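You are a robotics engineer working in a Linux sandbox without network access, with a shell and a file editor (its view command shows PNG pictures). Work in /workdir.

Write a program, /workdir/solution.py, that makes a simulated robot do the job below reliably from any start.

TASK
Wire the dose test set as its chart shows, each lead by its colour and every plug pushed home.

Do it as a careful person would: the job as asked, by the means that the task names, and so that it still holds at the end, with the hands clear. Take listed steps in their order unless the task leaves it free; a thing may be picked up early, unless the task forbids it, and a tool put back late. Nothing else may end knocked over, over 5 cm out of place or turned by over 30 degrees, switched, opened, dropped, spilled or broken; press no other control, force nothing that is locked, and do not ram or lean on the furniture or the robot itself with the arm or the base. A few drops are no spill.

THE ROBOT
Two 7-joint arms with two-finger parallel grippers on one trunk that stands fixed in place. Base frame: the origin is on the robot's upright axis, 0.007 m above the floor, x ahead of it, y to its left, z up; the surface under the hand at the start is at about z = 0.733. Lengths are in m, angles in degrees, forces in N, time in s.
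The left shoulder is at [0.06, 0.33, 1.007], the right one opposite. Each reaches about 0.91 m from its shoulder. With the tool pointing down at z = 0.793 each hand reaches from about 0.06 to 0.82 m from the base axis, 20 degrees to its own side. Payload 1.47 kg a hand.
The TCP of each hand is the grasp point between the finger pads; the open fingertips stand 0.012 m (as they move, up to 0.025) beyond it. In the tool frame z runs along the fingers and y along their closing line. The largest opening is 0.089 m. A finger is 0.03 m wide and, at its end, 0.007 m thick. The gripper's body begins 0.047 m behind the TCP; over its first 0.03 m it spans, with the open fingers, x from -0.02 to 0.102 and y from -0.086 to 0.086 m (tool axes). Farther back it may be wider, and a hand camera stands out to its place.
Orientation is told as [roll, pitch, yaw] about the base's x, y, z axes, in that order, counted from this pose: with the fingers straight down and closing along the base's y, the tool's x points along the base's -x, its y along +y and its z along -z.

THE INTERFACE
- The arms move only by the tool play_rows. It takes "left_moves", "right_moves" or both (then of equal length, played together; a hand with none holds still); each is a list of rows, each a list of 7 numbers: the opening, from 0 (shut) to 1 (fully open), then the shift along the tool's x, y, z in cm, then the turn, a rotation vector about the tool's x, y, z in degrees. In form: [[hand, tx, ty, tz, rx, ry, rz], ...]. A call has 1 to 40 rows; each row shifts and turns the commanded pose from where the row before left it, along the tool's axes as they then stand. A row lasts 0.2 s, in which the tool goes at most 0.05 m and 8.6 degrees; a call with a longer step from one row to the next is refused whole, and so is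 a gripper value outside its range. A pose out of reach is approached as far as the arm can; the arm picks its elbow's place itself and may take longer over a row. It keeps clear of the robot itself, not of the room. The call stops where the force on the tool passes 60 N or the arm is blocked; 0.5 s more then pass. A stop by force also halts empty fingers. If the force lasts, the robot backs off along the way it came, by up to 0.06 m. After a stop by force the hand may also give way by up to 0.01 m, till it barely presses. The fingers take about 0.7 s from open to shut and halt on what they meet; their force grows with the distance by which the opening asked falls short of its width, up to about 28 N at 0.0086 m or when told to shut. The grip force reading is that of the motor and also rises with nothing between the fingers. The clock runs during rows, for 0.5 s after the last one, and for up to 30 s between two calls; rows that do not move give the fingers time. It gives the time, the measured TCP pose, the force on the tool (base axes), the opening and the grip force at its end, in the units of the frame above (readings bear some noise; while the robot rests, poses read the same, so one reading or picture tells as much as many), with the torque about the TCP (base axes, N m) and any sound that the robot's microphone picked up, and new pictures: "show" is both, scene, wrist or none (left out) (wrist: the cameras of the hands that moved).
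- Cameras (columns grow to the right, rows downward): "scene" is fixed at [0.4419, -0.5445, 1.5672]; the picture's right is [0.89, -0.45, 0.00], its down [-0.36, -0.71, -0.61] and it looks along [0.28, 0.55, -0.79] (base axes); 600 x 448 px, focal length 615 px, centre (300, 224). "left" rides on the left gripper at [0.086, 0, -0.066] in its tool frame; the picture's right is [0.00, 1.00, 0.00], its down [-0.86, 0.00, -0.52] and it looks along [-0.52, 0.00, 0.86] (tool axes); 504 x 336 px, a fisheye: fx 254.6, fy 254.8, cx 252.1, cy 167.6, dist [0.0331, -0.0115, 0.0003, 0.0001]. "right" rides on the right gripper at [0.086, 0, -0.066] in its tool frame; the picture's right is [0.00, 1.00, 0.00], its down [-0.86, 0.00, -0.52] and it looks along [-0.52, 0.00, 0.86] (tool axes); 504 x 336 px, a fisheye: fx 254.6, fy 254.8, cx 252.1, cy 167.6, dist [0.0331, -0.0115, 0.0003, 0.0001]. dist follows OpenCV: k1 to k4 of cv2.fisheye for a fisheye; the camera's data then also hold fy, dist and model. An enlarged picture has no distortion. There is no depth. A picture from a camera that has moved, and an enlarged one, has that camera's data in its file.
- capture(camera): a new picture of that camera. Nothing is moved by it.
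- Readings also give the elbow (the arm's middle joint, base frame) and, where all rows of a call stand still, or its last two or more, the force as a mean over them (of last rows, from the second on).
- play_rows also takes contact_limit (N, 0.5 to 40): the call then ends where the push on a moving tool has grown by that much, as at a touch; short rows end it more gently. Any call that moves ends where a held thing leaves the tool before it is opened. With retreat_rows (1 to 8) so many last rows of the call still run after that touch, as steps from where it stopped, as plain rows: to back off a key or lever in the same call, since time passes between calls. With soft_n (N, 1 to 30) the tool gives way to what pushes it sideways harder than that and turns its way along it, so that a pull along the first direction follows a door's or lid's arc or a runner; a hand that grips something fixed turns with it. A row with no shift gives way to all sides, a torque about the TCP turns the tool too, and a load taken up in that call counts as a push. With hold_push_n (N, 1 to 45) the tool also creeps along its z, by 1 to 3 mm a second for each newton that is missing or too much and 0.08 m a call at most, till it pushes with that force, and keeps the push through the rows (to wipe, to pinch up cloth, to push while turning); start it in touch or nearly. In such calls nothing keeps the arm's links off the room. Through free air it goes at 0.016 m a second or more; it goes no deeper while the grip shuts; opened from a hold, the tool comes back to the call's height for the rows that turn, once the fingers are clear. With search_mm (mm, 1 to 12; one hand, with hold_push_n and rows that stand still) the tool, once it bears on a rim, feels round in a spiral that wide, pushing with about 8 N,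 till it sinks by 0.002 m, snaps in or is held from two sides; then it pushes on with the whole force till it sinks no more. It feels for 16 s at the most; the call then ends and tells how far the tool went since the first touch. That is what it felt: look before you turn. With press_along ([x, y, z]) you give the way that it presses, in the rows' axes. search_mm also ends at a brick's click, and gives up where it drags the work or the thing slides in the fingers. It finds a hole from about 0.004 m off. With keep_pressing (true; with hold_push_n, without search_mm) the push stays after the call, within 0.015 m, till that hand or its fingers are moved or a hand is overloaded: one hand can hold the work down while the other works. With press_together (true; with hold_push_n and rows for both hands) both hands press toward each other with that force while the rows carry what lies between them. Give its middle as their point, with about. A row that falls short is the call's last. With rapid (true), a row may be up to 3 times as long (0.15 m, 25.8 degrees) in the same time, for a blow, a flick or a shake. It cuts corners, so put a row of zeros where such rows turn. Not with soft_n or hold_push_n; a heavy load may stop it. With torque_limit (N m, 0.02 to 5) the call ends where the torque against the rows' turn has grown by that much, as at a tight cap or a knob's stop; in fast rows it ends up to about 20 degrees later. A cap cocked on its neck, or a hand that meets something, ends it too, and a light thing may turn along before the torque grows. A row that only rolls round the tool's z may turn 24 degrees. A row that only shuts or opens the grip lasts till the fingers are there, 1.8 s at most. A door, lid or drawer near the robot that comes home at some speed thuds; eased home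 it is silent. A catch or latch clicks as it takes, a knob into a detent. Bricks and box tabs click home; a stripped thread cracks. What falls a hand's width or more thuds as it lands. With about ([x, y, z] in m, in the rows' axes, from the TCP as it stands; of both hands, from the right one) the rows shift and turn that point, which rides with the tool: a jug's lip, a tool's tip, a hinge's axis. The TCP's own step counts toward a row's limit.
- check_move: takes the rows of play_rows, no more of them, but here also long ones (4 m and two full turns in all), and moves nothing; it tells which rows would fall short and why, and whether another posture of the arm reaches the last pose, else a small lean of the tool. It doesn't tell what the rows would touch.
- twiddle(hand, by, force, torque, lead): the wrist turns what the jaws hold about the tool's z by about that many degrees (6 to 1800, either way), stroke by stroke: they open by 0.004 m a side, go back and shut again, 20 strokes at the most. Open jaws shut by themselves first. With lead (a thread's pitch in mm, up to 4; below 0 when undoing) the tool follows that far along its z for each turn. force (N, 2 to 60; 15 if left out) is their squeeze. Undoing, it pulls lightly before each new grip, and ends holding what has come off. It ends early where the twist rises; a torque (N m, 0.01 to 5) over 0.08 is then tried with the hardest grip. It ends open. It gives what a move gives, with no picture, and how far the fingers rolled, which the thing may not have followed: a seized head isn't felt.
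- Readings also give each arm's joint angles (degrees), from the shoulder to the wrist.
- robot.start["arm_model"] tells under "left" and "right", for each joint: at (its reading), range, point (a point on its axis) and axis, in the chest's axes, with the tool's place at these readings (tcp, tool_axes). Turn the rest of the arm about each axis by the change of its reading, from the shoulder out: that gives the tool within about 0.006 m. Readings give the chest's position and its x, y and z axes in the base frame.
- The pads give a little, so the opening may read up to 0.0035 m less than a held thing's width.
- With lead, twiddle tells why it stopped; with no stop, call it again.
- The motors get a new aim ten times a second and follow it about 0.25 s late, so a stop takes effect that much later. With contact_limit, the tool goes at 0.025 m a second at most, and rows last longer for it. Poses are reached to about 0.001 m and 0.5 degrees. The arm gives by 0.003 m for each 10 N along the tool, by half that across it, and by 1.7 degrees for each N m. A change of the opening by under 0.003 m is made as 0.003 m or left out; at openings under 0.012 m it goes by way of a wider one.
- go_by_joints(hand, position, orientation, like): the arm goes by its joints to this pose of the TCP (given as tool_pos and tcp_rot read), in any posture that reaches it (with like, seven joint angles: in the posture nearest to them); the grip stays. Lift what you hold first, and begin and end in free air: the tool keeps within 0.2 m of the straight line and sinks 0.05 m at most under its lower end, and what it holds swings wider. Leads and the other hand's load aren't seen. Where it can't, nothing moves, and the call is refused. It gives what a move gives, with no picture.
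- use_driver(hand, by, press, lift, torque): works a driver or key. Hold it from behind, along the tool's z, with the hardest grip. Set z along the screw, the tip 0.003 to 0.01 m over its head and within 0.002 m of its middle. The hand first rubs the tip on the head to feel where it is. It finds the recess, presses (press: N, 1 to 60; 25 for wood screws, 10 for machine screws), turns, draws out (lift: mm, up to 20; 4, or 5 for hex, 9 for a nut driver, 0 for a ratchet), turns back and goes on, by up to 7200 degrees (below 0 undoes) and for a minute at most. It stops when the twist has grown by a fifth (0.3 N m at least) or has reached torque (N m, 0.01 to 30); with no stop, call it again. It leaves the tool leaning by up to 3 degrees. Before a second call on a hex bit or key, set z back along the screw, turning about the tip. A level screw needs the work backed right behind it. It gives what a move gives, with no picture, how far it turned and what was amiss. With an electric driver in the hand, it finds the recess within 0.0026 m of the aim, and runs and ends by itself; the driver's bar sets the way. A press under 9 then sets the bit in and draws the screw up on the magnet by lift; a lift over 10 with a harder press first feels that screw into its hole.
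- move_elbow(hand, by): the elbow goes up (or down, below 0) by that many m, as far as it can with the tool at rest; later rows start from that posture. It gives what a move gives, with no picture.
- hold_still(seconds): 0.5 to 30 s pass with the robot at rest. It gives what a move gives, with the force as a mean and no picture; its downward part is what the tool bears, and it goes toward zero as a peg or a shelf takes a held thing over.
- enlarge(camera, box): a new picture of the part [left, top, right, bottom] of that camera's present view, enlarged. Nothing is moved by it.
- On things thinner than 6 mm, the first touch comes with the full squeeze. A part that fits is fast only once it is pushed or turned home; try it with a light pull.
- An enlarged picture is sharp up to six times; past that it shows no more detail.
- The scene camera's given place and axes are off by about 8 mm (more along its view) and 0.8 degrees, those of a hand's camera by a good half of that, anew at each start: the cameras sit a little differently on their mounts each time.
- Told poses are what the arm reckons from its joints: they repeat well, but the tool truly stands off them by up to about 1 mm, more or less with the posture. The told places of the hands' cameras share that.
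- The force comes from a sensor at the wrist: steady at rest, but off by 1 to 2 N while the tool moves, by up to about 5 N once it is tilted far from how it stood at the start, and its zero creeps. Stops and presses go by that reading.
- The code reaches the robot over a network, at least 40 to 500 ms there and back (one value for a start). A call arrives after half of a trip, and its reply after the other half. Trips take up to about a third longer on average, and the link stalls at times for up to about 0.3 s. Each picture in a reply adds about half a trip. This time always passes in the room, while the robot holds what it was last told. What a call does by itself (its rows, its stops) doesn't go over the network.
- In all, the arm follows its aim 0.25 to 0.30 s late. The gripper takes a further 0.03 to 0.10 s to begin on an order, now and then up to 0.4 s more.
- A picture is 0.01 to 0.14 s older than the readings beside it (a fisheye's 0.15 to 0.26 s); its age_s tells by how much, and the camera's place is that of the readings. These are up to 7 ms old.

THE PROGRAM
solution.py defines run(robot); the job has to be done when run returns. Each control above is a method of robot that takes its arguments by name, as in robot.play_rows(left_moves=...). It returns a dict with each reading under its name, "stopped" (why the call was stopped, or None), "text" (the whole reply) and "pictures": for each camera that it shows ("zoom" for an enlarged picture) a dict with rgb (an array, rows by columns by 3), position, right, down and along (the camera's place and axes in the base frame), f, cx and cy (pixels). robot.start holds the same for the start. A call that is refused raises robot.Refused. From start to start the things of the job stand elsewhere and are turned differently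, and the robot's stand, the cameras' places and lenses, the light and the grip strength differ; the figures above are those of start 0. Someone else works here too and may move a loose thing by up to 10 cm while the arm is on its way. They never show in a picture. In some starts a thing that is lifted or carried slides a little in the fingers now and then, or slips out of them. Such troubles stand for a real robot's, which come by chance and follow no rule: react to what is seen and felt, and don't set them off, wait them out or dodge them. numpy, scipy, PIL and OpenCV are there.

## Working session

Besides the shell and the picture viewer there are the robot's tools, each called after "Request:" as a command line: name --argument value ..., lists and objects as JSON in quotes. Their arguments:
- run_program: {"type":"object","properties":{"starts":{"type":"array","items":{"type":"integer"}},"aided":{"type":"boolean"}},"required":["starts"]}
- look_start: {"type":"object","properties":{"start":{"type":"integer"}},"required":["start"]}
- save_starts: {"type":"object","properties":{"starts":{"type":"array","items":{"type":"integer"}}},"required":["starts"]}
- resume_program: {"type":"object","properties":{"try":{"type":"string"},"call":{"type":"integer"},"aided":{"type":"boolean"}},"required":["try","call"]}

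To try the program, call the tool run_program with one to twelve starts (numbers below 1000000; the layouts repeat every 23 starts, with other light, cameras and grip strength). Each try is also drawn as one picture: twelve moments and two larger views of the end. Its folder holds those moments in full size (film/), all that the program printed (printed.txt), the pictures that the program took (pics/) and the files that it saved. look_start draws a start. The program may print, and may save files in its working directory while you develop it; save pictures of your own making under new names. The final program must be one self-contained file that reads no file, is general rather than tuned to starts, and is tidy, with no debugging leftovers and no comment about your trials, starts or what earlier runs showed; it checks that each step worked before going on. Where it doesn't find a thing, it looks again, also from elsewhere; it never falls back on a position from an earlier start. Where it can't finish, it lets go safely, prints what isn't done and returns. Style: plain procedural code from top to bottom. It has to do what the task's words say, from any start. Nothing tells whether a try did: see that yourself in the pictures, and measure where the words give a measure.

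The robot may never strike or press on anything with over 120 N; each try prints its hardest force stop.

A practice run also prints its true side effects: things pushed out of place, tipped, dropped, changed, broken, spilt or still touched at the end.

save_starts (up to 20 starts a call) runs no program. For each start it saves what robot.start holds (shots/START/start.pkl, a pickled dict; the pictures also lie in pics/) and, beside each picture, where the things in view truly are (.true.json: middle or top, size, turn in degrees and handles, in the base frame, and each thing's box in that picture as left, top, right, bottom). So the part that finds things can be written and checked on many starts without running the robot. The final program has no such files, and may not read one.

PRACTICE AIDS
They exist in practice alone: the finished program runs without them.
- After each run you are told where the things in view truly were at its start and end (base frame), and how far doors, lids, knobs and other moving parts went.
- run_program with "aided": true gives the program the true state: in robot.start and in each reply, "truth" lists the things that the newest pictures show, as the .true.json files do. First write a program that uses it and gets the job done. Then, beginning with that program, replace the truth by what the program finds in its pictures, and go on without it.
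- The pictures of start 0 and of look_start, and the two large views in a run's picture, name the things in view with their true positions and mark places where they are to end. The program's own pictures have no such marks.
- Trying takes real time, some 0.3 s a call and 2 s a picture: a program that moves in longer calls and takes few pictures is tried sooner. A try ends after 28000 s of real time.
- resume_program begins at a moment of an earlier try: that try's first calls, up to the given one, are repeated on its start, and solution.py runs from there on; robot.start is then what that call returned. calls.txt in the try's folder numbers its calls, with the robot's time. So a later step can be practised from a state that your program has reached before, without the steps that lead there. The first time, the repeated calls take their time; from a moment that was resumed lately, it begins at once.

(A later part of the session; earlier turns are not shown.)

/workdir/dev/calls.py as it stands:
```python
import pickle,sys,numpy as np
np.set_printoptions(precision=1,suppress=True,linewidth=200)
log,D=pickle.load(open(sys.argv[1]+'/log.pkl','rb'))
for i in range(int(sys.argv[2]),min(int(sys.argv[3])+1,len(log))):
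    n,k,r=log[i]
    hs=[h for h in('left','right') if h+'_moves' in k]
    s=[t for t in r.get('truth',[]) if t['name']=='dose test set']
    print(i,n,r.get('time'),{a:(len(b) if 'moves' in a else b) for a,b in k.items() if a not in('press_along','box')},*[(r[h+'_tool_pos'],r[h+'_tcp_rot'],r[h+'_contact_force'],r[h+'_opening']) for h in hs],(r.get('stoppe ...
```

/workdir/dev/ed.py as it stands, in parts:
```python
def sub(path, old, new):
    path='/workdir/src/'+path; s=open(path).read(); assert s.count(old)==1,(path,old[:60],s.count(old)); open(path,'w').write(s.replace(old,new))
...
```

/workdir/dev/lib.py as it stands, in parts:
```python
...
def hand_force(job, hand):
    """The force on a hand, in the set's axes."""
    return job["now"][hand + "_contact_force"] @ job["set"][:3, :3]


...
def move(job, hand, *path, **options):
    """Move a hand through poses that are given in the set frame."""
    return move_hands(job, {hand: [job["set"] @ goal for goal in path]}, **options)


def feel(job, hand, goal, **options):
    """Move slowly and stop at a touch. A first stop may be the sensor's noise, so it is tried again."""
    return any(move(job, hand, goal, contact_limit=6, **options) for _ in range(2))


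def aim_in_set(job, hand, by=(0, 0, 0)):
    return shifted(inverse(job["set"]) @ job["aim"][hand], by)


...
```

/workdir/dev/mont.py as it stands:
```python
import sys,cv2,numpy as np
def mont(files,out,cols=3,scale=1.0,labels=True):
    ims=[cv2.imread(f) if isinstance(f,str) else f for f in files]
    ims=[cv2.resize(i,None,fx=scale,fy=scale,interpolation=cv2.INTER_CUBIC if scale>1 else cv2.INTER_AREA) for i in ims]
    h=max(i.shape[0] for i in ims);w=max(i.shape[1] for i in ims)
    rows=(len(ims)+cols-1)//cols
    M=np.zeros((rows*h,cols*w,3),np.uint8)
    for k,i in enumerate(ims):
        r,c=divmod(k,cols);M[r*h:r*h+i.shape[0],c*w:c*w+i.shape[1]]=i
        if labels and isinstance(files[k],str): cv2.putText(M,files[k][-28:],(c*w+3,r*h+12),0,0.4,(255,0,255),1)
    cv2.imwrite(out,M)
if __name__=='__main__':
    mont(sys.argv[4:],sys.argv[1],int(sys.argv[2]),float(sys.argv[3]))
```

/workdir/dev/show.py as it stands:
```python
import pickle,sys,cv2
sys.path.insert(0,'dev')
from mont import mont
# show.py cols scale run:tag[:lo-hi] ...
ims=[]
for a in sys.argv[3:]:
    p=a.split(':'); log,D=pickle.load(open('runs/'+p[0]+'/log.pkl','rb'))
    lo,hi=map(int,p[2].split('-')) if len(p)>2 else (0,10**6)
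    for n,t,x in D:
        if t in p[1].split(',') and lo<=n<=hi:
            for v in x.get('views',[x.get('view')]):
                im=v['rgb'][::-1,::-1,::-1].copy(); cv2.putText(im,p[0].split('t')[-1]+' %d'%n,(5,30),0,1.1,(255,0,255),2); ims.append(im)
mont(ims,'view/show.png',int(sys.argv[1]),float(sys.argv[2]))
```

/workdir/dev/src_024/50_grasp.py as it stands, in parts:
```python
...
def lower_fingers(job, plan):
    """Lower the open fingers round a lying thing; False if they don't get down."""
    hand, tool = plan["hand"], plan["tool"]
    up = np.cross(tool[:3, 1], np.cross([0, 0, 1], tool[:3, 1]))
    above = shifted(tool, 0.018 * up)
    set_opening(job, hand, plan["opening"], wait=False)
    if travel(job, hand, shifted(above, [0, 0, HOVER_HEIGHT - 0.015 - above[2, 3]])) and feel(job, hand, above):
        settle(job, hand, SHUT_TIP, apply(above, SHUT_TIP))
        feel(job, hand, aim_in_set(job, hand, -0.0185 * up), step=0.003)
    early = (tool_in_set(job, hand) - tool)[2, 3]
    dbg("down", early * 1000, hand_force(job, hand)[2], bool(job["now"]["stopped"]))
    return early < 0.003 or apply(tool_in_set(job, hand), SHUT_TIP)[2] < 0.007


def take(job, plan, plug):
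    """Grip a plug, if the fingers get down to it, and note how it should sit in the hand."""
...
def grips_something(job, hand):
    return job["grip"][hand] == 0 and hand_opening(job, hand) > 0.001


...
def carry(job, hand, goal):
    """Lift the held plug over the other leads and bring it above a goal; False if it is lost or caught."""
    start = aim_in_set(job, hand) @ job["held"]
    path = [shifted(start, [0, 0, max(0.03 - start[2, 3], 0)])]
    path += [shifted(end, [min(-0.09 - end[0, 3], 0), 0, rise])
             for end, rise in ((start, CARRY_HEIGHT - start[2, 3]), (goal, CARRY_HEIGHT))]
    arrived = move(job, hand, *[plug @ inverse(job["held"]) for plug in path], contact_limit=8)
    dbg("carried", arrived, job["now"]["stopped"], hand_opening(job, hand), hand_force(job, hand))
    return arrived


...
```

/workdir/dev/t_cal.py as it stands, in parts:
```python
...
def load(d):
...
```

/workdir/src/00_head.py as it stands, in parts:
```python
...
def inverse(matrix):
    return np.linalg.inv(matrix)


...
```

```bash
cd /workdir && python3 dev/show.py 3 0.6 025_start130:close:440-510
```

```text
(no output)
```

View /workdir/view/show.png

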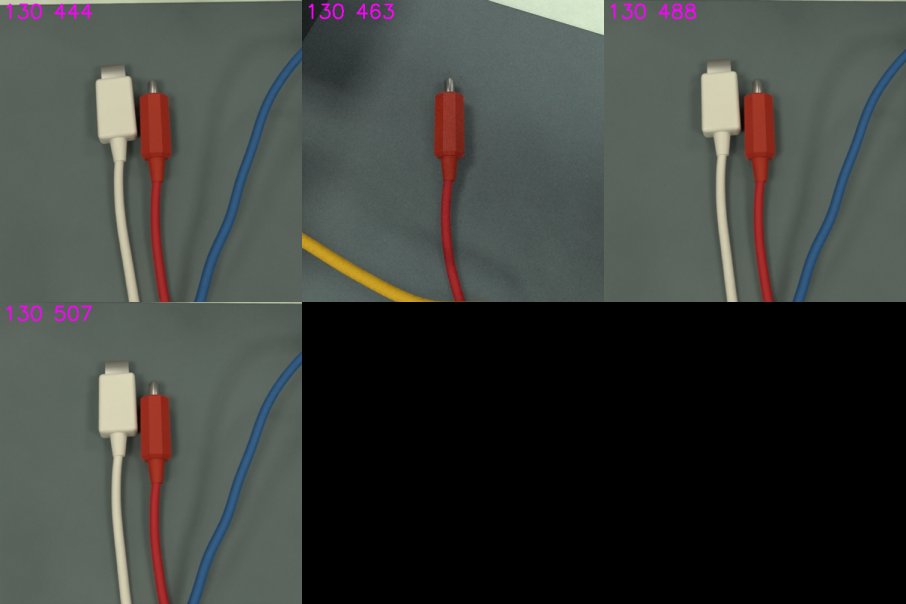

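```bash
cd /workdir && python3 dev/calls.py runs/008_start3 157 160 | cut -c1-220; python3 - <<'E'
import pickle,glob,numpy as np
rows=[]
for r in sorted(glob.glob('runs/02[45]*')+glob.glob('runs/019*')):
    log,D=pickle.load(open(r+'/log.pkl','rb'))
    for i,(n,k,rep) in enumerate(log):
        for h in('left','right'):
            m=k.get(h+'_moves')
            if m and len(m)==3 and len(k)==1 and not np.any(m) and 'time' in log[i-1][2] and log[i-1][2][h+'_opening']>0.01:
                p=log[i-1][2]
                rows.append((p[h+'_opening']*1000,rep[h+'_opening']*1000,p[h+'_contact_force'][2],rep[h+'_contact_force'][2],1000*(rep[h+'_tool_pos'][2]-p[h+'_tool_pos'][2]),rep['time']-p['time']))
a=np.array(rows); np.set_printoptions(precision=1,suppress=True)
print(len(a)); print(a[a[:,1]<10]); b=a[a[:,1]>=10]; print(np.percentile(b,[5,50,95],axis=0))
E
```

```text
157 play_rows 348.2 {'left_moves': 7, 'contact_limit': 4} ([0.6352, 0.0825, 0.7874], [-12.7, -4.3, 105.0], [0.5, -0.7, 0.8], 0.0212)   ([0.609, -0.087, 0.794], -90.0)
158 play_rows 349.4 {'left_moves': 2} ([0.6353, 0.0825, 0.7884], [-12.7, -4.2, 105.0], [0.5, -0.9, 0.8], 0.0212)   ([0.609, -0.087, 0.794], -90.0)
159 play_rows 350.6 {'left_moves': 3} ([0.6355, 0.0817, 0.7908], [-13.1, -4.5, 105.0], [-0.1, -1.2, 3.0], 0.0097) stopped in row 2 (left hand): the force on the tool passed its limit at 60   ([0.609, -0.087, 0.794], -90.
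160 play_rows 352.2 {'left_moves': 3} ([0.636, 0.0828, 0.79], [-13.1, -4.5, 105.0], [0.4, -0.9, 0.8], 0.0184)   ([0.609, -0.087, 0.794], -90.0)
246
[[15.6  7.2  2.2  1.8 -0.3  1.7]
 [11.2  6.7  2.5  1.  -0.6  1.6]
 [15.7  6.7  1.2 -0.6 -0.4  1.4]
 [15.2  6.8  2.6  1.8 -0.2  1.6]
 [11.8  7.8  0.   0.7  0.2  1.5]
 [16.3  3.3  1.8  0.9 -0.1  1.7]
 [16.3  4.8  3.9  3.2  0.4  6.3]
 [15.5  4.8  3.2  2.5  0.3  6.3]
 [15.5  3.7  2.2  1.2 -0.4  1.9]
 [15.5  3.3  1.9  1.7 -0.5  1.6]
 [15.5  4.8  3.7  3.   0.   1.6]
 [16.3  3.7  1.3  0.3 -0.2  1.6]
 [15.5  3.7  4.2  3.2 -0.2  1.7]
 [15.5  7.8  1.1  0.   0.1  1.7]
 [16.4  7.4  2.6  2.9  0.   2. ]
 [15.2  6.3  0.9  0.8 -0.9  1.4]
 [15.8  6.9  3.5  1.1 -0.9  1.5]
 [11.3  6.5  2.1  2.7 -0.5  1.6]
 [15.6  7.2  2.4  2.5 -0.4  1.5]
 [11.6  6.4 -0.1  0.1  0.1  1.5]
 [12.4  7.6  1.9  1.3 -0.3  1.4]
 [16.4  7.4  0.7  1.6 -0.5  1.6]
 [17.2  6.4  2.   0.5 -0.7  1.5]
 [15.9  7.5  3.4  2.6 -0.3  1.8]
 [16.8  7.5  3.7  3.3 -0.3  1.9]
 [11.5  7.2  0.2 -0.1  0.   1.7]
 [15.7  7.7  3.3  5.7 -0.3  1.8]
 [16.3  7.7  3.9  0.8  0.4  1.7]
 [15.2  3.2  2.5  0.6 -0.5  2. ]
 [16.3  7.2  4.8 16.2 -0.3  1.9]
 [16.8  6.4  1.9 -0.1 -0.8  1.4]]
[[20.4 12.7  0.8  0.7 -0.3  1.4]
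 [21.6 13.7  2.7  3.1  0.   1.6]
 [25.9 18.   4.6  5.7  0.2  1.9]]
```

```bash
cd /workdir && cat > /tmp/e.py <<'E'
import sys; sys.path.insert(0,'dev')
from ed import *
sub('50_grasp.py','''    arrived = move(job, hand, *[plug @ inverse(job["held"]) for plug in path], contact_limit=8)
''','''    arrived = all(feel(job, hand, plug @ inverse(job["held"])) and grips_something(job, hand) for plug in path)
''')
E
python3 /tmp/e.py; cat > solution.py <<'E'
def run(robot):
    def show(tag, r):
        print(tag, r["time"], r["left_tool_pos"], r["left_contact_force"], r["left_opening"], (r["stopped"] or "")[:80])
    still = lambda g, n: [[g, 0, 0, 0, 0, 0, 0]] * n
    g = 0.0163 / 0.089
    for i in range(3):
        show("shut", robot.play_rows(left_moves=still(0, 3)))
        show("open", robot.play_rows(left_moves=still(g, 3)))
E
```

```text
(no output)
```

Request:
resume_program --try "025_start130" --call 512

```text
start 130: the program ran to its end; ended at 1039 s after 6 calls; force stops 1, the hardest at 67 N; side effects: dose board is still touched; picture: runs/026_start130/film.png
truly, at the start (base frame, m): blue test lead middle [0.55, -0.09, 0.754]; blue plug middle [0.544, 0.109, 0.759], turned -39.0 degrees; blue plug middle [0.556, -0.307, 0.759], turned -162.0 degrees; red test lead middle [0.474, -0.121, 0.754]; red plug middle [0.457, 0.092, 0.759], turned 1.0 degrees; red plug middle [0.526, -0.325, 0.759], turned -162.0 degrees; white test lead middle [0.446, -0.11, 0.754]; white plug middle [0.437, 0.096, 0.758], turned 2.0 degrees; white plug middle [0.465, -0.307, 0.758], turned 171.0 degrees; yellow test lead middle [0.421, -0.112, 0.757]; yellow plug middle [0.385, 0.066, 0.759], turned 52.0 degrees; yellow plug middle [0.397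, -0.309, 0.759], turned -144.0 degrees; dose test set middle [0.526, -0.118, 0.792], turned -88.0 degrees
truly, at the end (base frame, m): blue test lead middle [0.493, -0.022, 0.77]; blue plug middle [0.587, 0.127, 0.793], turned -88.0 degrees; blue plug middle [0.596, -0.134, 0.793], turned -88.0 degrees; red test lead middle [0.476, -0.122, 0.754]; red plug middle [0.456, 0.09, 0.759], turned 7.0 degrees; red plug middle [0.518, -0.326, 0.759], turned -158.0 degrees; white test lead middle [0.465, -0.096, 0.761]; white plug middle [0.438, 0.099, 0.758], turned 6.0 degrees; white plug middle [0.587, -0.172, 0.793], turned -87.0 degrees; yellow test lead middle [0.482, -0.198, 0.773]; yellow plug middle [0.587, -0.097, 0.793], turned -88.0 degrees; yellow plug middle [0.592, -0.259, 0.793], turned -88.0 degrees; dose test set middle [0.526, -0.118, 0.792], turned -88.0 degrees; wiring chart middle [0.827, -0.103, 0.87], turned -92.0 degrees
shut 1030.8 [0.4588, 0.0613, 0.7794] [1.1, -0.5, 0.8] 0.0077 stopped in row 3 (left hand): the force on the tool passed its limit at 67 N (th
open 1032.3 [0.4589, 0.0613, 0.779] [0.2, 0.3, 0.5] 0.016 
shut 1033.8 [0.4589, 0.0613, 0.7789] [0.4, -0.5, -0.4] 0.0077 
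open 1035.4 [0.4589, 0.0613, 0.779] [0.4, -0.3, -0.4] 0.016 
shut 1036.9 [0.4589, 0.0613, 0.7789] [0.5, -0.3, -0.4] 0.0077 
open 1038.5 [0.4589, 0.0613, 0.779] [0.4, -0.2, -0.5] 0.016
```

```bash
cd /workdir && grep -n "grips_something(job, hand) for plug" src/50_grasp.py; cat > solution.py <<'E'
def run(robot):
    def show(tag, r):
        print(tag, r["time"], r["left_tool_pos"], r["left_contact_force"], r["left_opening"], (r["stopped"] or "")[:80])
    still = lambda g, n: [[g, 0, 0, 0, 0, 0, 0]] * n
    g = 0.0163 / 0.089
    show("ease", robot.play_rows(left_moves=[[g, -0.02, 0, -0.14, 0, 0, 0]] + still(g, 1)))
    show("shut", robot.play_rows(left_moves=still(0, 3)))
    for i in range(3):
        show("open", robot.play_rows(left_moves=still(g, 3)))
        show("down", robot.play_rows(left_moves=[[g, 0.01, 0, 0.07, 0, 0, 0]] + still(g, 1)))
        show("shut", robot.play_rows(left_moves=still(0, 3)))
E
```

```text
205:    arrived = all(feel(job, hand, plug @ inverse(job["held"])) and grips_something(job, hand) for plug in path)
```

Request:
resume_program --try "025_start130" --call 512

```text
start 130: the program ran to its end; ended at 1046 s after 11 calls; force stops 0; side effects: dose board is still touched; dose red lead a is still touched; picture: runs/027_start130/film.png
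truly, at the start (base frame, m): blue test lead middle [0.55, -0.09, 0.754]; blue plug middle [0.544, 0.109, 0.759], turned -39.0 degrees; blue plug middle [0.556, -0.307, 0.759], turned -162.0 degrees; red test lead middle [0.474, -0.121, 0.754]; red plug middle [0.457, 0.092, 0.759], turned 1.0 degrees; red plug middle [0.526, -0.325, 0.759], turned -162.0 degrees; white test lead middle [0.446, -0.11, 0.754]; white plug middle [0.437, 0.096, 0.758], turned 2.0 degrees; white plug middle [0.465, -0.307, 0.758], turned 171.0 degrees; yellow test lead middle [0.421, -0.112, 0.757]; yellow plug middle [0.385, 0.066, 0.759], turned 52.0 degrees; yellow plug middle [0.397, -0.309, 0.759], turned -144.0 degrees; dose test set middle [0.526, -0.118, 0.792], turned -88.0 degrees
truly, at the end (base frame, m): blue test lead middle [0.493, -0.022, 0.77]; blue plug middle [0.587, 0.127, 0.793], turned -88.0 degrees; blue plug middle [0.596, -0.134, 0.793], turned -88.0 degrees; red test lead middle [0.476, -0.122, 0.754]; red plug middle [0.455, 0.09, 0.759], turned 7.0 degrees; red plug middle [0.518, -0.326, 0.759], turned -158.0 degrees; white test lead middle [0.465, -0.096, 0.761]; white plug middle [0.437, 0.099, 0.758], turned 5.0 degrees; white plug middle [0.587, -0.172, 0.793], turned -87.0 degrees; yellow test lead middle [0.482, -0.198, 0.773]; yellow plug middle [0.587, -0.097, 0.793], turned -88.0 degrees; yellow plug middle [0.592, -0.259, 0.793], turned -88.0 degrees; dose test set middle [0.526, -0.118, 0.792], turned -88.0 degrees; wiring chart middle [0.827, -0.103, 0.87], turned -92.0 degrees
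ease 1030.2 [0.4581, 0.0608, 0.7789] [0.3, -0.7, 0.1] 0.0163 
shut 1031.7 [0.458, 0.0608, 0.7788] [0.2, -0.4, -0.3] 0.008 
open 1033.2 [0.458, 0.0608, 0.7789] [0.4, -0.5, -0.3] 0.0163 
down 1034.4 [0.4582, 0.0608, 0.7789] [0.2, -0.5, 2.3] 0.0163 
shut 1035.9 [0.4578, 0.0607, 0.7785] [1.4, -0.7, 1.4] 0.0077 
open 1037.4 [0.4583, 0.0607, 0.7788] [1.3, -0.4, 2.9] 0.016 
down 1038.6 [0.4583, 0.0607, 0.7788] [1.2, -0.4, 2.8] 0.016 
shut 1040.1 [0.4576, 0.0607, 0.7786] [-2.3, 2.8, 12.2] 0.0077 
open 1042.6 [0.4569, 0.0609, 0.7787] [1.4, 0.1, 0.6] 0.0157 
down 1043.7 [0.4571, 0.0608, 0.7787] [-1.7, 1.7, 4.9] 0.016 
shut 1045.5 [0.458, 0.0606, 0.7785] [0.2, -0.1, 2.9] 0.0072
```

```bash
cd /workdir && cat > /tmp/e.py <<'E'
import sys; sys.path.insert(0,'dev')
from ed import *
sub('50_grasp.py','''    """Lower the open fingers round a lying thing; False if they don't get down."""''','''    """Lower the open fingers round a lying thing till they barely touch; False if they don't get down."""''')
sub('50_grasp.py','''bool(job["now"]["stopped"]))
    return early''','''bool(job["now"]["stopped"]))
    pressing = hand_force(job, hand)[2]
    if pressing > 1:
        move(job, hand, aim_in_set(job, hand, min(0.00035 * pressing, 0.0015) * up))
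    return early''')
E
python3 /tmp/e.py; sh dev/mk.sh; sed -n '/^def lower_fingers/,/^def take/p;/^def carry/,/^def pass_plug/p' src/50_grasp.py; cat src/20_find.py src/40_map.py src/55_held.py
```

```text
def lower_fingers(job, plan):
    """Lower the open fingers round a lying thing till they barely touch; False if they don't get down."""
    hand, tool = plan["hand"], plan["tool"]
    up = np.cross(tool[:3, 1], np.cross([0, 0, 1], tool[:3, 1]))
    above = shifted(tool, 0.018 * up)
    set_opening(job, hand, plan["opening"], wait=False)
    if travel(job, hand, shifted(above, [0, 0, HOVER_HEIGHT - 0.015 - above[2, 3]])) and feel(job, hand, above):
        settle(job, hand, SHUT_TIP, apply(above, SHUT_TIP))
        feel(job, hand, aim_in_set(job, hand, -0.0185 * up), step=0.003)
    early = (tool_in_set(job, hand) - tool)[2, 3]
    dbg("down", early * 1000, hand_force(job, hand)[2], bool(job["now"]["stopped"]))
    pressing = hand_force(job, hand)[2]
    if pressing > 1:
        move(job, hand, aim_in_set(job, hand, min(0.00035 * pressing, 0.0015) * up))
    return early < 0.003 or apply(tool_in_set(job, hand), SHUT_TIP)[2] < 0.007


def take(job, plan, plug):
def carry(job, hand, goal):
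    """Lift the held plug over the other leads and bring it above a goal; False if it is lost or caught."""
    start = aim_in_set(job, hand) @ job["held"]
    path = [shifted(start, [0, 0, max(0.03 - start[2, 3], 0)])]
    path += [shifted(end, [min(-0.09 - end[0, 3], 0), 0, rise])
             for end, rise in ((start, CARRY_HEIGHT - start[2, 3]), (goal, CARRY_HEIGHT))]
    arrived = all(feel(job, hand, plug @ inverse(job["held"])) and grips_something(job, hand) for plug in path)
    dbg("carried", arrived, job["now"]["stopped"], hand_opening(job, hand), hand_force(job, hand))
    return arrived


def lay_down(job, hand, spot):
    """Put the plug on the mat if it is still held, at the spot if it gets there."""
    if grips_something(job, hand):
        carry(job, hand, spot)
        plug = tool_in_set(job, hand) @ job["held"]
        feel(job, hand, aim_in_set(job, hand, [0, 0, LYING_HEIGHT + 0.001 - plug[2, 3]]))


def pass_plug(job, giver, roll, grip):


# ---------------------------------------------------------------- finding the set

def set_pattern():
    """Points on and around the set with the colour that each should roughly show."""
    row = np.arange(-0.265, 0.27, 0.02)
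    depth = np.arange(MAT_NEAR + 0.015, -0.01, 0.03)
    parts = [(lattice([MAT_NEAR + 0.014, -0.12, -0.012], row, [0]), MAT_COLOUR),
             (lattice(depth, [0.016 - MAT_HALF, MAT_HALF - 0.016], [0]), MAT_COLOUR),
             (lattice(depth, [-0.016 - MAT_HALF, MAT_HALF + 0.016], [0]), TABLE_COLOUR),
             (lattice([MAT_NEAR - 0.012], row, [0]), TABLE_COLOUR)]
    for middle, half, front, top in BOXES:
        across = middle + np.linspace(0.008 - half, half - 0.008, round(half / 0.008))
        parts.append((lattice([0], across, [0.018, 0.045]), front))
        parts.append((lattice([0.015, 0.06], across, [BOX_HEIGHT]), top))
    points = np.concatenate([grid.reshape(-1, 3) for grid, _ in parts])
    colours = np.concatenate([np.tile(colour, (grid.size // 3, 1)) for grid, colour in parts])
    return points, colours


def shades(rgb):
    """Brightness and two colour contrasts, as logarithms: light only adds to them."""
    red, green, blue = np.moveaxis(np.log(np.asarray(rgb, np.float32) + 12), -1, 0)
    return np.stack([(red + green + blue) / 3, red - green, green - blue], -1)


def search_set(views, mat_height, scale):
    """The pose at which the set's pattern agrees best with the views, or None."""
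    points, colours = set_pattern()
    points, wanted = scale * points, shades(colours)
    heights, level = np.unique(points[:, 2], return_inverse=True)
    step, corner = 0.004, np.array([0.0, -0.9])
    space = lattice(step * np.arange(300), step * np.arange(450), heights) + [*corner, mat_height]
    layers = []
    for view in views:
        pixels = project(view, space.reshape(300, -1, 3))
        seen = shades(sample(cv2.GaussianBlur(view["rgb"], (0, 0), 1.5), pixels))
        layers.append((seen.reshape(space.shape), in_picture(view, pixels).reshape(space.shape[:3])))

    def agreement(places, yaw):
        spots = places[:, None] + apply(pose(yaw=yaw), points)[:, :2]
        row, column = np.moveaxis(np.rint((spots - corner) / step).astype(int), -1, 0)
        total = 0
        for seen, inside in layers:
            weight = inside[row, column, level][..., None].astype(np.float32)
            count = weight.sum(1, keepdims=True) + 1e-3
            a, b = [(c - (c * weight).sum(1, keepdims=True) / count) * weight
                    for c in (seen[row, column, level], wanted)]
            norm = np.sqrt((a * a).sum((1, 2)) * (b * b).sum((1, 2))) + 1e-3
            total = total + (a * b).sum((1, 2)) / norm * np.sqrt(weight.mean((1, 2)))
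        return total / len(layers)

    middle, turn, score = np.array([0.66, 0.0]), 0.0, 0.0
    for stride, counts, turn_step in ((0.016, (14, 24, 6), 5.0), (0.004, (5, 5, 5), 1.0)):
        xs, ys, turns = [np.arange(-n, n + 1) for n in counts]
        places = middle + stride * lattice(xs, ys).reshape(-1, 2)
        turns = turn + turn_step * turns
        scores = np.array([agreement(places, yaw) for yaw in turns])
        i, j = np.unravel_index(scores.argmax(), scores.shape)
        middle, turn, score = places[j], turns[i], scores[i, j]
    return pose([*middle, mat_height], turn) if score > 0.45 else None


# ---------------------------------------------------------------- the leads on the mat

def bare_ground(seen, region):
    """The colour of the bare ground in a region, carried on smoothly under what lies on it."""
    if region.sum() < 100:
        return seen
    usual = np.median(seen[region], 0)
    ratio = np.log(seen / usual)
    bare = (region & (np.abs(ratio.mean(-1) + 0.25) < 0.45) & (np.ptp(ratio, axis=-1) < 0.1)).astype(np.float32)
    spread = cv2.GaussianBlur((seen - usual) * bare[..., None], (0, 0), 12)
    return usual + spread / (cv2.GaussianBlur(bare, (0, 0), 12)[..., None] + 0.02)


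def update_map(job, view, middle, half_width):
    """Enter a square into the map: how much each place, seen from above, looks like each lead."""
    spans = [np.flatnonzero(np.abs(axis - at) <= half_width) for axis, at in zip(MAP_AXES, middle)]
    points = lattice(MAP_AXES[0][spans[0]], MAP_AXES[1][spans[1]], [LYING_HEIGHT])[:, :, 0]
    pixels = project(view, apply(job["set"], points))
    seen, shown = sample(cv2.GaussianBlur(view["rgb"], (0, 0), 0.6), pixels) + 10, in_picture(view, pixels)
    eye = (inverse(job["set"]) @ view["camera"])[:3, 3]
    below = (eye + (points - eye) * eye[2] / (eye[2] - LYING_HEIGHT)) / job["scale"]
    off_mat = np.maximum(MAT_NEAR - below[..., 0], np.abs(below[..., 1]) - MAT_HALF)
    before_boxes = shown & (below[..., 0] < -0.002)
    mat = bare_ground(seen, before_boxes & (off_mat < -0.003))
    table = bare_ground(seen, before_boxes & (off_mat > 0.003) & (off_mat < 0.03))
    contrast = (seen - np.where(off_mat[..., None] < -0.003, mat, table)) / mat
    tints = contrast @ np.array([TINT[colour] for colour in COLOURS], np.float32).T
    full = 0.8 * cv2.GaussianBlur(tints * before_boxes[..., None], (0, 0), 2.5).max((0, 1))
    shares = np.clip((tints / np.maximum(full, 1) - 0.2) / 0.5, 0, 1)
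    shares[..., -1] *= 1 - shares[..., :-1].max(-1)
    for along, half, *_ in BOXES:
        front = shown & ~before_boxes & (np.abs(below[..., 1] - along) < half + 0.004)
        if front.any():
            shares[front] *= np.percentile(shares[front], 60, axis=0) < 0.2
    level = (eye + (points - eye) * (eye[2] - SOCKET_HEIGHT) / (eye[2] - LYING_HEIGHT)) / job["scale"]
    for name in job["entered"]:
        shares[(level[..., 0] > -0.04) & (np.abs(level[..., 1] - SOCKETS[name][1]) < 0.013)] = 0
    part = np.ix_(*spans)
    job["map"][part] = np.where(shown[..., None], shares, job["map"][part])


def on_map(layer, points):
    return sample(layer, (points[..., 1::-1] - [MAP_AXES[1][0], MAP_AXES[0][0]]) / MAP_PITCH)


def map_point(row, column):
    return np.array([MAP_AXES[0][row], MAP_AXES[1][column], LYING_HEIGHT])


def outside_plug(half_width, points):
    """How far points lie outside a plug's outline, seen from above and without its pin."""
    along, across = points[..., 0], np.abs(points[..., 1])
    body = np.maximum(np.abs(along) - HALF_LENGTH, across - half_width)
    radius = np.interp(-along - HALF_LENGTH, [0, SLEEVE_LENGTH, 0.01], [0.0037, 0.0026, CORD_RADIUS])
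    return np.minimum(body, np.maximum(along, across - radius))


def outline_rater(job, colour, half_width):
    """A function that rates plug poses (set frame) by how their outline agrees with the map."""
    points = lattice(np.arange(-0.032, 0.02, 0.001), np.arange(-0.015, 0.0155, 0.001), [0]).reshape(-1, 3)
    if colour == "white":
        points = points[(points[:, 0] < HALF_LENGTH) | (np.abs(points[:, 1]) > 0.72 * half_width)]
    outside = outside_plug(half_width, points)
    weights = band(outside, -0.005, 0, 0.001) - band(outside, 0, 0.004, 0.001)
    points, weights = job["scale"] * points[weights != 0], weights[weights != 0]
    layer = job["map"][..., COLOURS.index(colour)].copy()
    return lambda poses: on_map(layer, apply_each(poses, points)) @ weights


def fit_lying_plug(job, colour, spot):
    """The pose (set frame) of the plug that the map shows near a spot, flat, on its side or
    blurred, and its rating."""
    fits = []
    for half_width in {HALF_WIDTH[colour], HALF_HEIGHT[colour], HALF_WIDTH[colour] + 0.0025}:
        rate = outline_rater(job, colour, half_width)
        rough, _ = best_pose(rate, pose(spot), [0.002, 0.002, 0, 0, 0, 10], [4, 4, 0, 0, 0, 9])
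        fits += [best_pose(rate, rough @ pose(yaw=turn), [0.0007, 0.0005, 0, 0, 0, 1.5], [7, 3, 0, 0, 0, 6])
                 for turn in (0, 180)]
    return max(fits, key=lambda fit: fit[1])


def find_plugs(job, colour, count):
    """The likeliest poses of up to so many loose plugs of a colour."""
    core = cv2.GaussianBlur(job["map"][..., COLOURS.index(colour)], (0, 0), 0.006 / MAP_PITCH)
    tops = np.argwhere((core == ndimage.maximum_filter(core, 11)) & (core > 0.3))
    tops = sorted(tops, key=lambda top: -core[tuple(top)])[:8]
    fits = [fit_lying_plug(job, colour, map_point(*top)) for top in tops]
    dbg(colour, [round(float(f[1]), 2) for f in fits])
    plugs = []
    for plug, rating in sorted(fits, key=lambda fit: -fit[1]):
        taken = plugs + job["mistaken"][colour]
        if rating > 0.3 and plug[0, 3] < 0 and all(np.linalg.norm((plug - other)[:3, 3]) > 0.011 for other in taken):
            plugs.append(plug)
    return plugs[:count]


# ---------------------------------------------------------------- a plug seen from close by

def plug_edges(job, colour, eye):
    """Points on the edges of a plug's body that show from the eye (plug frame), each with a
    direction across its edge, which points outward on the outline, and whether it is on the outline."""
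    length, width, height = HALF_LENGTH - SKIN, HALF_WIDTH[colour] - SKIN, HALF_HEIGHT[colour] - SKIN
    if colour == "white":
        bevel = 0.0007
        rings = [(length, bevel), (length - bevel, 0), (bevel - length, 0), (-length, bevel)]
    else:
        bevel = 0.586 * width
        rings = [(length, 0), (0.0023 - length, 0), (-length, 0.001)]
    section = np.array([(0, y * (width - a), z * (height - b)) for y in (1, -1) for z in (1, -1)
                        for a, b in ((0, bevel), (bevel, 0))])
    corners = np.concatenate([section * [1, 1 - inset / width, 1 - inset / height] + [x, 0, 0] for x, inset in rings])
    hull = ConvexHull(job["scale"] * corners)
    normals, facing = hull.equations[:, :3], hull.equations @ np.r_[eye, 1] > 0
    edges = []
    for face in np.flatnonzero(facing):
        for opposite, other in enumerate(hull.neighbors[face]):
            if normals[face] @ normals[other] < 0.95 and (face < other or not facing[other]):
                a, b = hull.points[np.delete(hull.simplices[face], opposite)]
                across = np.cross(b - a, a - eye)
                across *= np.sign(across @ a) / np.linalg.norm(across)
                count = round(np.linalg.norm(np.cross(b - a, eye)) / np.linalg.norm(eye) / 0.0015)
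                edges += [(a + (b - a) * (i + 0.5) / count, across, not facing[other]) for i in range(count)]
    return [np.array(part) for part in zip(*edges)]


def edge_rater(job, view, colour, guess, blur):
    """A function that rates plug poses (set frame) by how their edges meet those of the view."""
    camera = inverse(job["set"]) @ view["camera"]
    eye = (inverse(guess) @ camera)[:3, 3]
    points, across, outline = plug_edges(job, colour, eye)
    image = np.sqrt(cv2.GaussianBlur(np.float32(view["rgb"]), (0, 0), 0.6 * blur * view["f"] / np.linalg.norm(eye)))
    tint = np.array(TINT[colour]) / np.linalg.norm(TINT[colour])

    def rate(poses):
        inner, outer = [sample(image, project(dict(view, camera=camera), apply_each(poses, points + way * across)))
                        for way in (-blur, blur)]
        step = inner - outer
        return (np.tanh(np.linalg.norm(step, axis=-1)) + outline * np.tanh(step @ tint)).mean(1)

    return rate


def fit_held_plug(job, view, colour, expected):
    """The pose (set frame) of the plug between the fingers, in which it may have slid or tipped."""
    eye = (inverse(job["set"]) @ view["camera"])[:3, 3]
    sight = (expected[:3, 3] - eye) / np.linalg.norm(expected[:3, 3] - eye)

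    def doubt(poses):
        moves = (poses - expected)[:, :3, 3]
        moved, tipped = np.linalg.norm(moves, axis=1), np.linalg.norm((poses - expected)[:, :3, 0], axis=1)
        in_depth = np.maximum(np.abs(moves @ sight) - np.linalg.norm(np.cross(moves, sight), axis=1), 0)
        end_on = np.sum((eye - poses[:, :3, 3]) * poses[:, :3, 2], axis=1) < 0.015
        return 0.06 * (np.tanh(moved / 0.004) + np.tanh(tipped / 0.08) + in_depth / 0.002) + 0.2 * end_on

    flat = colour == "white"
    stages = [(0.0007, [0.001, 0, 0.0007, 0, 3, 0], [9, 0, 9, 0, 7, 0]),
              (0.0003, [0.0005, 0.0002, 0.0003, 2, 1, 0], [4, 2, 4, 2 * flat, 3, 0]),
              (0.0002, [0.0002, 0.0001, 0.0001, 0.7, 0.4, 0.5], [4, 1, 4, 2 * flat, 3, 1])]
    fits = []
    for roll, first in [(0, 0), (0, 1)] if flat else [(roll, 0) for roll in range(0, 45, 9)]:
        plug = expected
        for blur, steps, counts in stages[first:]:
            rate = edge_rater(job, view, colour, plug @ pose(roll=roll), blur)
            plug, rating = best_pose(lambda poses: rate(poses @ pose(roll=roll)) - doubt(poses), plug, steps, counts)
        fits.append((plug, rating))
    return max(fits, key=lambda fit: fit[1])


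def plug_gap(job, hand, name):
    """Look at a socket: how far its plug stands off the panel, or None if no plug shows there."""
    colour, socket = SOCKETS[name][0], socket_point(job, name)
    view = look(job, hand, socket + [[-0.055, 0, 0], [0, 0, 0.036]])
    label = find_label(job, view, name, 0.007)
    if label is not None:
        socket = socket + label - socket_point(job, name, LABEL_HEIGHT)
    face, body = pose(socket - [0.008, 0, 0]), pose([-HALF_LENGTH * job["scale"], 0, 0])
    for blur, steps, counts in ((0.0007, [0.001, 0.0007, 0, 0, 2, 2], [10, 2, 0, 0, 4, 4]),
                                (0.0003, [0.0002, 0.0002, 0, 0, 0.7, 0.7], [6, 3, 0, 0, 3, 3])):
        rate = edge_rater(job, view, colour, face @ body, blur)
        face, rating = best_pose(lambda faces: rate(faces @ body), face, steps, counts)
    dbg("gap", name, label is not None, (socket[0] - face[0, 3]) * 1000, angles(face)[:2], rating, view=view, name=name, job=job, plug=face @ body)
    return socket[0] - face[0, 3] if rating > EDGE_RATING else None
```

```bash
cd /workdir && sed -n '1,/def follow_set/p' src/30_cal.py
```

```text
def locate_set(job):
    """Find the set roughly, if need be looking again from other places."""
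    for spot in ([0.42, 0.18, 1.08], [0.34, 0.3, 1.12], [0.5, 0.15, 1.14]):
        paths = {hand: [tool_pose(np.multiply(spot, [1, side, 1]))] for hand, side in HANDS.items()}
        move_hands(job, paths, show="both")
        found = search_set([as_view(picture) for picture in job["now"]["pictures"].values()], ROUGH_MAT_Z, 1.0)
        if found is not None:
            job["set"] = found
            return True
    return False


# ---------------------------------------------------------------- sockets and calibration

def socket_point(job, name, height=SOCKET_HEIGHT):
    return np.array([0.0, SOCKETS[name][1], height]) * job["scale"]


def front_patch(view, frame, middle, half_width, half_height, pitch):
    """Brightness on the plane of the box fronts: rows go along z, columns along y."""
    rows, columns = [np.arange(-round(h / pitch), round(h / pitch) + 1) for h in (half_height, half_width)]
    points = middle + pitch * lattice(rows, columns, [0])[:, :, 0, ::-1]
    pixels = project(view, apply(frame, points))
    return np.log(sample(view["rgb"], pixels).mean(2) + 10), in_picture(view, pixels).all()


def patch_point(middle, shape, place, pitch):
    row, column = (np.asarray(place) - (np.array(shape) - 1) / 2) * pitch
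    return middle + [0, column, row]


def hole_contrasts(patch, colour, pitch):
    """How much darker a hole of this kind is, at each place, than its rim and than the panel."""
    up, across = np.abs(np.moveaxis(pitch * lattice(np.arange(-24, 25), np.arange(-36, 37)), -1, 0))
    size = HOLE[colour]
    outside = np.hypot(up, across) - size[0] if len(size) == 1 else np.maximum(across - size[0], up - size[1])

    hole, rim, panel = [cv2.filter2D(patch, -1, band(outside, *span, pitch))
                        for span in ((-0.0016, 0), (0, 0.0008), (0.0013, 0.0025))]
    return rim - hole, panel - hole


def find_socket(job, view, name, reach):
    """Where a socket shows on the box fronts (set frame), near its expected place, or None."""
    frame, pitch, middle = job["set"], 0.00025, socket_point(job, name)
    if not in_picture(view, project(view, apply(frame, middle)), 25):
        return None
    patch, _ = front_patch(view, frame, middle, reach + 0.01, reach + 0.01, pitch)
    rim, panel = [c[40:-40, 40:-40] for c in hole_contrasts(patch, SOCKETS[name][0], pitch / job["scale"])]
    rim = np.where(ndimage.maximum_filter(panel, 5) > 0.06, rim, 0)
    place = peak(rim)
    if place is None or rim.max() < 0.2:
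        return None
    return patch_point(middle, rim.shape, place, pitch)


def align_to_electrometer(job, view):
    """Shift the rough set frame onto the electrometer's row of four sockets."""
    pitch, middle = 0.0003, np.array([0, 0, SOCKET_HEIGHT])
    patch, _ = front_patch(view, job["set"], middle, 0.11, 0.05, pitch)
    holes = [(np.sqrt(np.clip(np.minimum(*hole_contrasts(patch, colour, pitch)), 0, 0.5)), along / pitch)
             for name, (colour, along) in SOCKETS.items() if name.startswith("electrometer")]
    best = (0.0, None, None)
    for scale in np.arange(0.8, 1.2, 0.008):
        for slope in np.arange(-0.08, 0.081, 0.008):
            each = [np.roll(hole, (-round(along * slope), -round(along * scale)), (0, 1))[:, 220:-220]
                    for hole, along in holes]
            row = (np.mean(each, 0) + np.min(each, 0)) / 2
            if row.max() > best[0]:
                place = np.unravel_index(row.argmax(), row.shape)
                best = (row.max(), scale, patch_point(middle, row.shape, place, pitch))
    score, scale, found = best
    if score < 0.3:
        return None
    return job["set"] @ pose(found - scale * middle), scale


def find_fingertip(view, side):
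    """The pixel of the middle of an open finger's dark end, or None."""
    pitch = 0.0002
    back, out = np.moveaxis(pitch * lattice(np.arange(-30, 31), np.arange(-40, 41)), -1, 0)
    outside = np.max([-back, 0.9 * (out - 0.003 - 0.55 * back), 0.9 * (-out - 0.003 - 0.45 * back)], 0)
    points = lattice(0.021 + pitch * np.arange(-90, 91), side * (0.05 + pitch * np.arange(-100, 101)), [0.105])
    pixels = project(dict(view, camera=np.eye(4)), points[:, :, 0, [1, 0, 2]])
    patch = np.log(np.minimum(sample(view["rgb"], pixels).max(2), 90) + 10)
    contrast = cv2.filter2D(patch, -1, band(outside, 0, 0.001, pitch) - band(outside, -0.001, 0, pitch))
    place = peak(contrast)
    if place is None or contrast.max() < 0.35:
        return None
    return sample(pixels, place[None, None, ::-1])[0, 0]


def fit_set_and_cameras(job):
    """Fit the set's pose and scale and the cameras' offsets on their mounts to the sockets and
    fingertips seen and the mat's height as felt; gives the error in pixels."""
    rough = job["set"]
    spread = np.array(([0.005] * 3 + [0.5] * 3) * 2 + [0.03] * 3 + [5.0, 0.05])

    def unpack(x):
        x = x * spread
        skew = {"left": pose(x[:3], *x[3:6]), "right": pose(x[6:9], *x[9:12])}
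        return skew, rough @ pose(x[12:15], x[15]), 1 + x[16]

    def misses(x):
        skew, frame, scale = unpack(x)
        on_set = [project(dict(view, camera=view["told"] @ skew[view["hand"]]), apply(frame, scale * point)) - pixel
                  for view, point, pixel in job["sockets"]]
        on_hand = [project(dict(view, camera=job["mount"][view["hand"]] @ skew[view["hand"]]), point) - pixel
                   for view, point, pixel in job["tips"]]
        return np.concatenate([*on_set, *on_hand, (frame[2, 3] - np.array(job["felt"])) / 0.0001])

    fit = least_squares(lambda x: np.r_[misses(x), 0.4 * x], np.zeros(17), loss="soft_l1")
    job["skew"], job["set"], job["scale"] = unpack(fit.x)
    return np.median(np.abs(misses(fit.x)))


def face_boxes(job, hand, target, distance, lean, yaw=0.0):
    """Point a hand's camera at a place on the box fronts."""
    stance = tool_pose([0, 0, 0], yaw, lean)
    return travel(job, hand, shifted(stance, target - apply(stance @ job["mount"][hand], [0, 0, distance])))


def calibrate(job):
    """See the sockets and the fingertips from several sides, and keep the look of the labels."""
    views, sockets, tips = [], [], []
    job.update(sockets=sockets, tips=tips, felt=[], labels={})
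    for hand, side in HANDS.items():
        for along, distance, lean, yaw in ((0, 0.25, 30, 0), (0.03, 0.19, 20, -15),
                                           (0.185, 0.2, 35, 0), (0.17, 0.2, 15, 40)):
            target = np.array([0, side * along, 0.048])
            face_boxes(job, hand, target, distance, lean, side * yaw)
            fingers = apply(tool_in_set(job, hand), [[0, -0.068, 0], [0, 0.068, 0]])
            view = look(job, hand, [target + [0, 0.1, -0.03], target + [0, -0.1, -0.03], *fingers])
            if along == 0:
                aligned = align_to_electrometer(job, view)
                if aligned is None:
                    return False
                job["set"], job["scale"] = aligned
            near = [name for name in SOCKETS if abs(SOCKETS[name][1] - target[1]) < 0.09]
            for name in near:
                found = find_socket(job, view, name, 0.009)
                if found is not None:
                    nominal = socket_point(job, name) / job["scale"]
                    sockets.append((view, nominal, project(view, apply(job["set"], found))))
            ends = [(np.multiply(OPEN_TIP, [1, way, 1]), find_fingertip(view, way)) for way in (1, -1)]
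            tips += [(view, point, pixel) for point, pixel in ends if pixel is not None]
            views.append((view, near))
            job["mount"][hand][:3, 3] = np.mean([v["mount"][:3, 3] for v, _ in views if v["hand"] == hand], 0)
            if len(sockets) < 3:
                return False
            error = fit_set_and_cameras(job)
    for view, near in views:
        view = dict(view, camera=view["told"] @ job["skew"][view["hand"]])
        for name in near:
            found = find_socket(job, view, name, 0.003)
            offset = 0 if found is None else found - socket_point(job, name)
            middle = socket_point(job, name, LABEL_HEIGHT) + offset
            label, whole = front_patch(view, job["set"], middle, 0.02, 0.008, 0.0005)
            if whole:
                job["labels"].setdefault(name, label)
    job["place"] = job["set"]
    dbg("calibrated", len(sockets), len(tips), len(job["labels"]), error, job["set"][:3, 3] * 1000, angles(job["set"])[0], job["scale"], job=job)
    return len(sockets) >= 16 and len(job["labels"]) == len(SOCKETS) and error < 1


def find_label(job, view, name, reach):
    """Where the label over a socket shows on the box fronts (set frame), or None."""
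    def strokes(patch):
        return cv2.GaussianBlur(patch, (0, 0), 1.2) - cv2.GaussianBlur(patch, (0, 0), 6, sigmaY=1.2)

    pitch, middle = 0.0005, socket_point(job, name, LABEL_HEIGHT)
    if not front_patch(view, job["set"], middle, 0.02, 0.008, 0.004)[1]:
        return None
    patch, _ = front_patch(view, job["set"], middle, 0.02 + reach, 0.008 + reach, pitch)
    match = cv2.matchTemplate(strokes(patch), strokes(job["labels"][name]), cv2.TM_CCOEFF_NORMED)
    place = peak(match)
    if place is None or match.max() < 0.6:
        return None
    return patch_point(middle, match.shape, place, pitch)


def track_set(job, views, reach=0.014):
    """Follow a small shift of the set by the labels over its sockets; False if they aren't found."""
    frame = job["set"]
    labels = [(view, name, find_label(job, view, name, reach)) for view in views for name in SOCKETS]
    sightings = [(view, socket_point(job, name, LABEL_HEIGHT), project(view, apply(frame, found)))
                 for view, name, found in labels if found is not None]
    if len(sightings) < 3 * len(views):
        dbg("NOTRACK", len(sightings))
        return False

    def moved(x):
        return frame @ pose([0.005 * x[0], 0.005 * x[1], 0], x[2])

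    def misses(x):
        return np.array([project(view, apply(moved(x), point)) - pixel for view, point, pixel in sightings])

    fit = least_squares(lambda x: misses(x).ravel(), np.zeros(3), loss="soft_l1", f_scale=3)
    error = np.median(np.linalg.norm(misses(fit.x), axis=1))
    points = np.array([point for _, point, _ in sightings])
    dbg("track", len(sightings), fit.x * [5, 5, 1], error)
    if error > 5:
        return False
    if np.abs(apply(moved(fit.x), points) - apply(frame, points)).max() > 0.007 / len(views):
        job["set"] = moved(fit.x)
    return True


def follow_set(job, views):
```

```bash
cd /workdir && grep -E "^\[(1[5-8][0-9]|5[5-8][0-9])\] (push|rock|held|aligned)" runs/025_start10/debug.txt | sed 's/  */ /g' | cut -c1-150; python3 dev/calls.py runs/025_start10 164 180 | sed 's/.*(\[0.5\([0-9]*\), \(0.[0-9]*\), 0.78.*/5\1 \2/' | tr '\n' ';'
```

```text
[153] held [ 1. -0.5 3.9] 1.0
[154] held [ 2.9 2. 19.6] 1.001
[155] held [ 6.2 2.8 38.5] 1.231
[156] held [ 6.2 3.1 38.7] 1.231
[157] held [ 8.2 1.2 36. ] 1.231
[157] held [ 8.2 1.2 36. ] [-0.3 0. ]
[160] aligned [-32.6 -0.2 0.1] [0.1 0.1 0.1] [-0. -0.2 -0.1] [ 7.5 1.1 35. ] None 
[162] held [0.5 0.8 8.1] 1.0
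[163] held [ 2.1 1.7 21.6] 1.0
[164] held [ 5.1 3.8 38.3] 1.107
[165] held [ 6.7 4.3 37.2] 1.107
[166] held [ 7.1 3. 36. ] 1.107
[167] held [ 6.9 1.5 37.9] 1.107
[168] held [ 8.3 1.7 37.5] 1.107
[168] held [ 8.3 1.7 37.5] [-0.6 0.3]
[169] push 8 [-13.3 -0.4 0.4] [ 0.2 0.6 -0. ] [-6.4 -1.3 1.3] [ 8.7 1.7 37.5] None 
[170] push 13 [-10.6 -0.5 0.4] [0.2 0.9 0. ] [-11.4 -1.1 1.3] [ 8.8 1.4 36.6] None 
[171] push 18 [-10. -0.3 0.6] [0.3 1.1 0. ] [-17.6 -1.8 1.1] [ 8.7 1.5 36.5] None 
[172] push 23 [-9.4 0.7 0.7] [ 0.6 1.4 -0. ] [-20.8 -0.4 0.9] [12.7 0.5 33.3] None 
[173] rock [-8.7 0.9 0.4] [ 0.4 1.5 -0.3] [-15.3 -0.5 -5.9] [12.4 0.6 34.3] None 
[174] push 28 [-3.1 3.1 0.3] [ 0.5 1.6 -0.2] [-20.8 -0.3 -1.8] [16.5 -0.2 31.1] None 
[175] push 33 [1.6 5.8 0.2] [ 1. 1.7 -0.1] [-30.9 -1.2 0. ] [22.4 -1.2 26.9] snap 
[176] push 34 [5.9 8.5 0.5] [1.5 1.8 0.1] [-31.1 1.7 -0.2] [23.4 -1.5 26.5] None 
[177] push 1 [ 5.3 5.1 -0.2] [0.7 0.7 0.2] [-4.3 1.2 -3.9] [14.6 -1.3 31.9] None 
[550] held [10.4 4. 35.2] 1.0
[551] held [ 8.1 3.2 38. ] 1.0
[552] held [ 9.4 1.1 36.2] 1.0
[552] held [ 9.4 1.1 36.2] [-0.6 0.3]
[555] aligned [-16.4 0.3 0.2] [-0.1 -0. 0.2] [ 0.2 0.1 -0.5] [ 9.1 1.4 36.3] None 
[557] held [1. 1.7 6. ] 1.0
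[558] held [ 2. 4.5 19.6] 1.0
[559] held [ 5.4 6.3 31. ] 1.0
[560] held [ 3.6 6.1 38.2] 1.0
[561] held [ 7.3 4.8 36.9] 1.0
[562] held [ 8.8 3.9 37.9] 1.0
[563] held [ 6.8 2.8 39. ] 1.0
[564] held [10. 1.2 35.2] 1.0
[564] held [10. 1.2 35.2] [-1.5 1.3]
[565] push 8 [-5.3 -1.2 0.2] [-0.2 0.4 0. ] [-7.5 -2.4 1.6] [ 9. 1.9 36.1] None 
[566] push 13 [-4.1 -1.4 0.3] [ 0.1 0.9 -0. ] [-12.7 -1.5 1.8] [ 9.9 1.9 34.8] None 
[567] push 18 [ 0.3 -1.9 0.4] [0.1 1.2 0.1] [-14.5 -1.1 0.7] [ 7.6 2. 36.3] snap 
[568] push 19 [ 2.4 -1.5 0.4] [0.2 1.2 0.1] [-16.6 -0.6 -0.2] [ 8.9 2.2 36.2] None 
[569] push 1 [ 2.6 -1.9 0.2] [-0. 0.4 0.2] [-3.2 0.9 -1.6] [ 9.2 3.6 36.2] None 
555 0.097;555 0.097;555 0.097;555 0.097;555 0.097;555 0.097;555 0.097;555 0.097;557 0.098;557 0.098;56 0.1;563 0.102;568 0.104;563 0.1;563 0.1;567 0.098;568 0.097;
```

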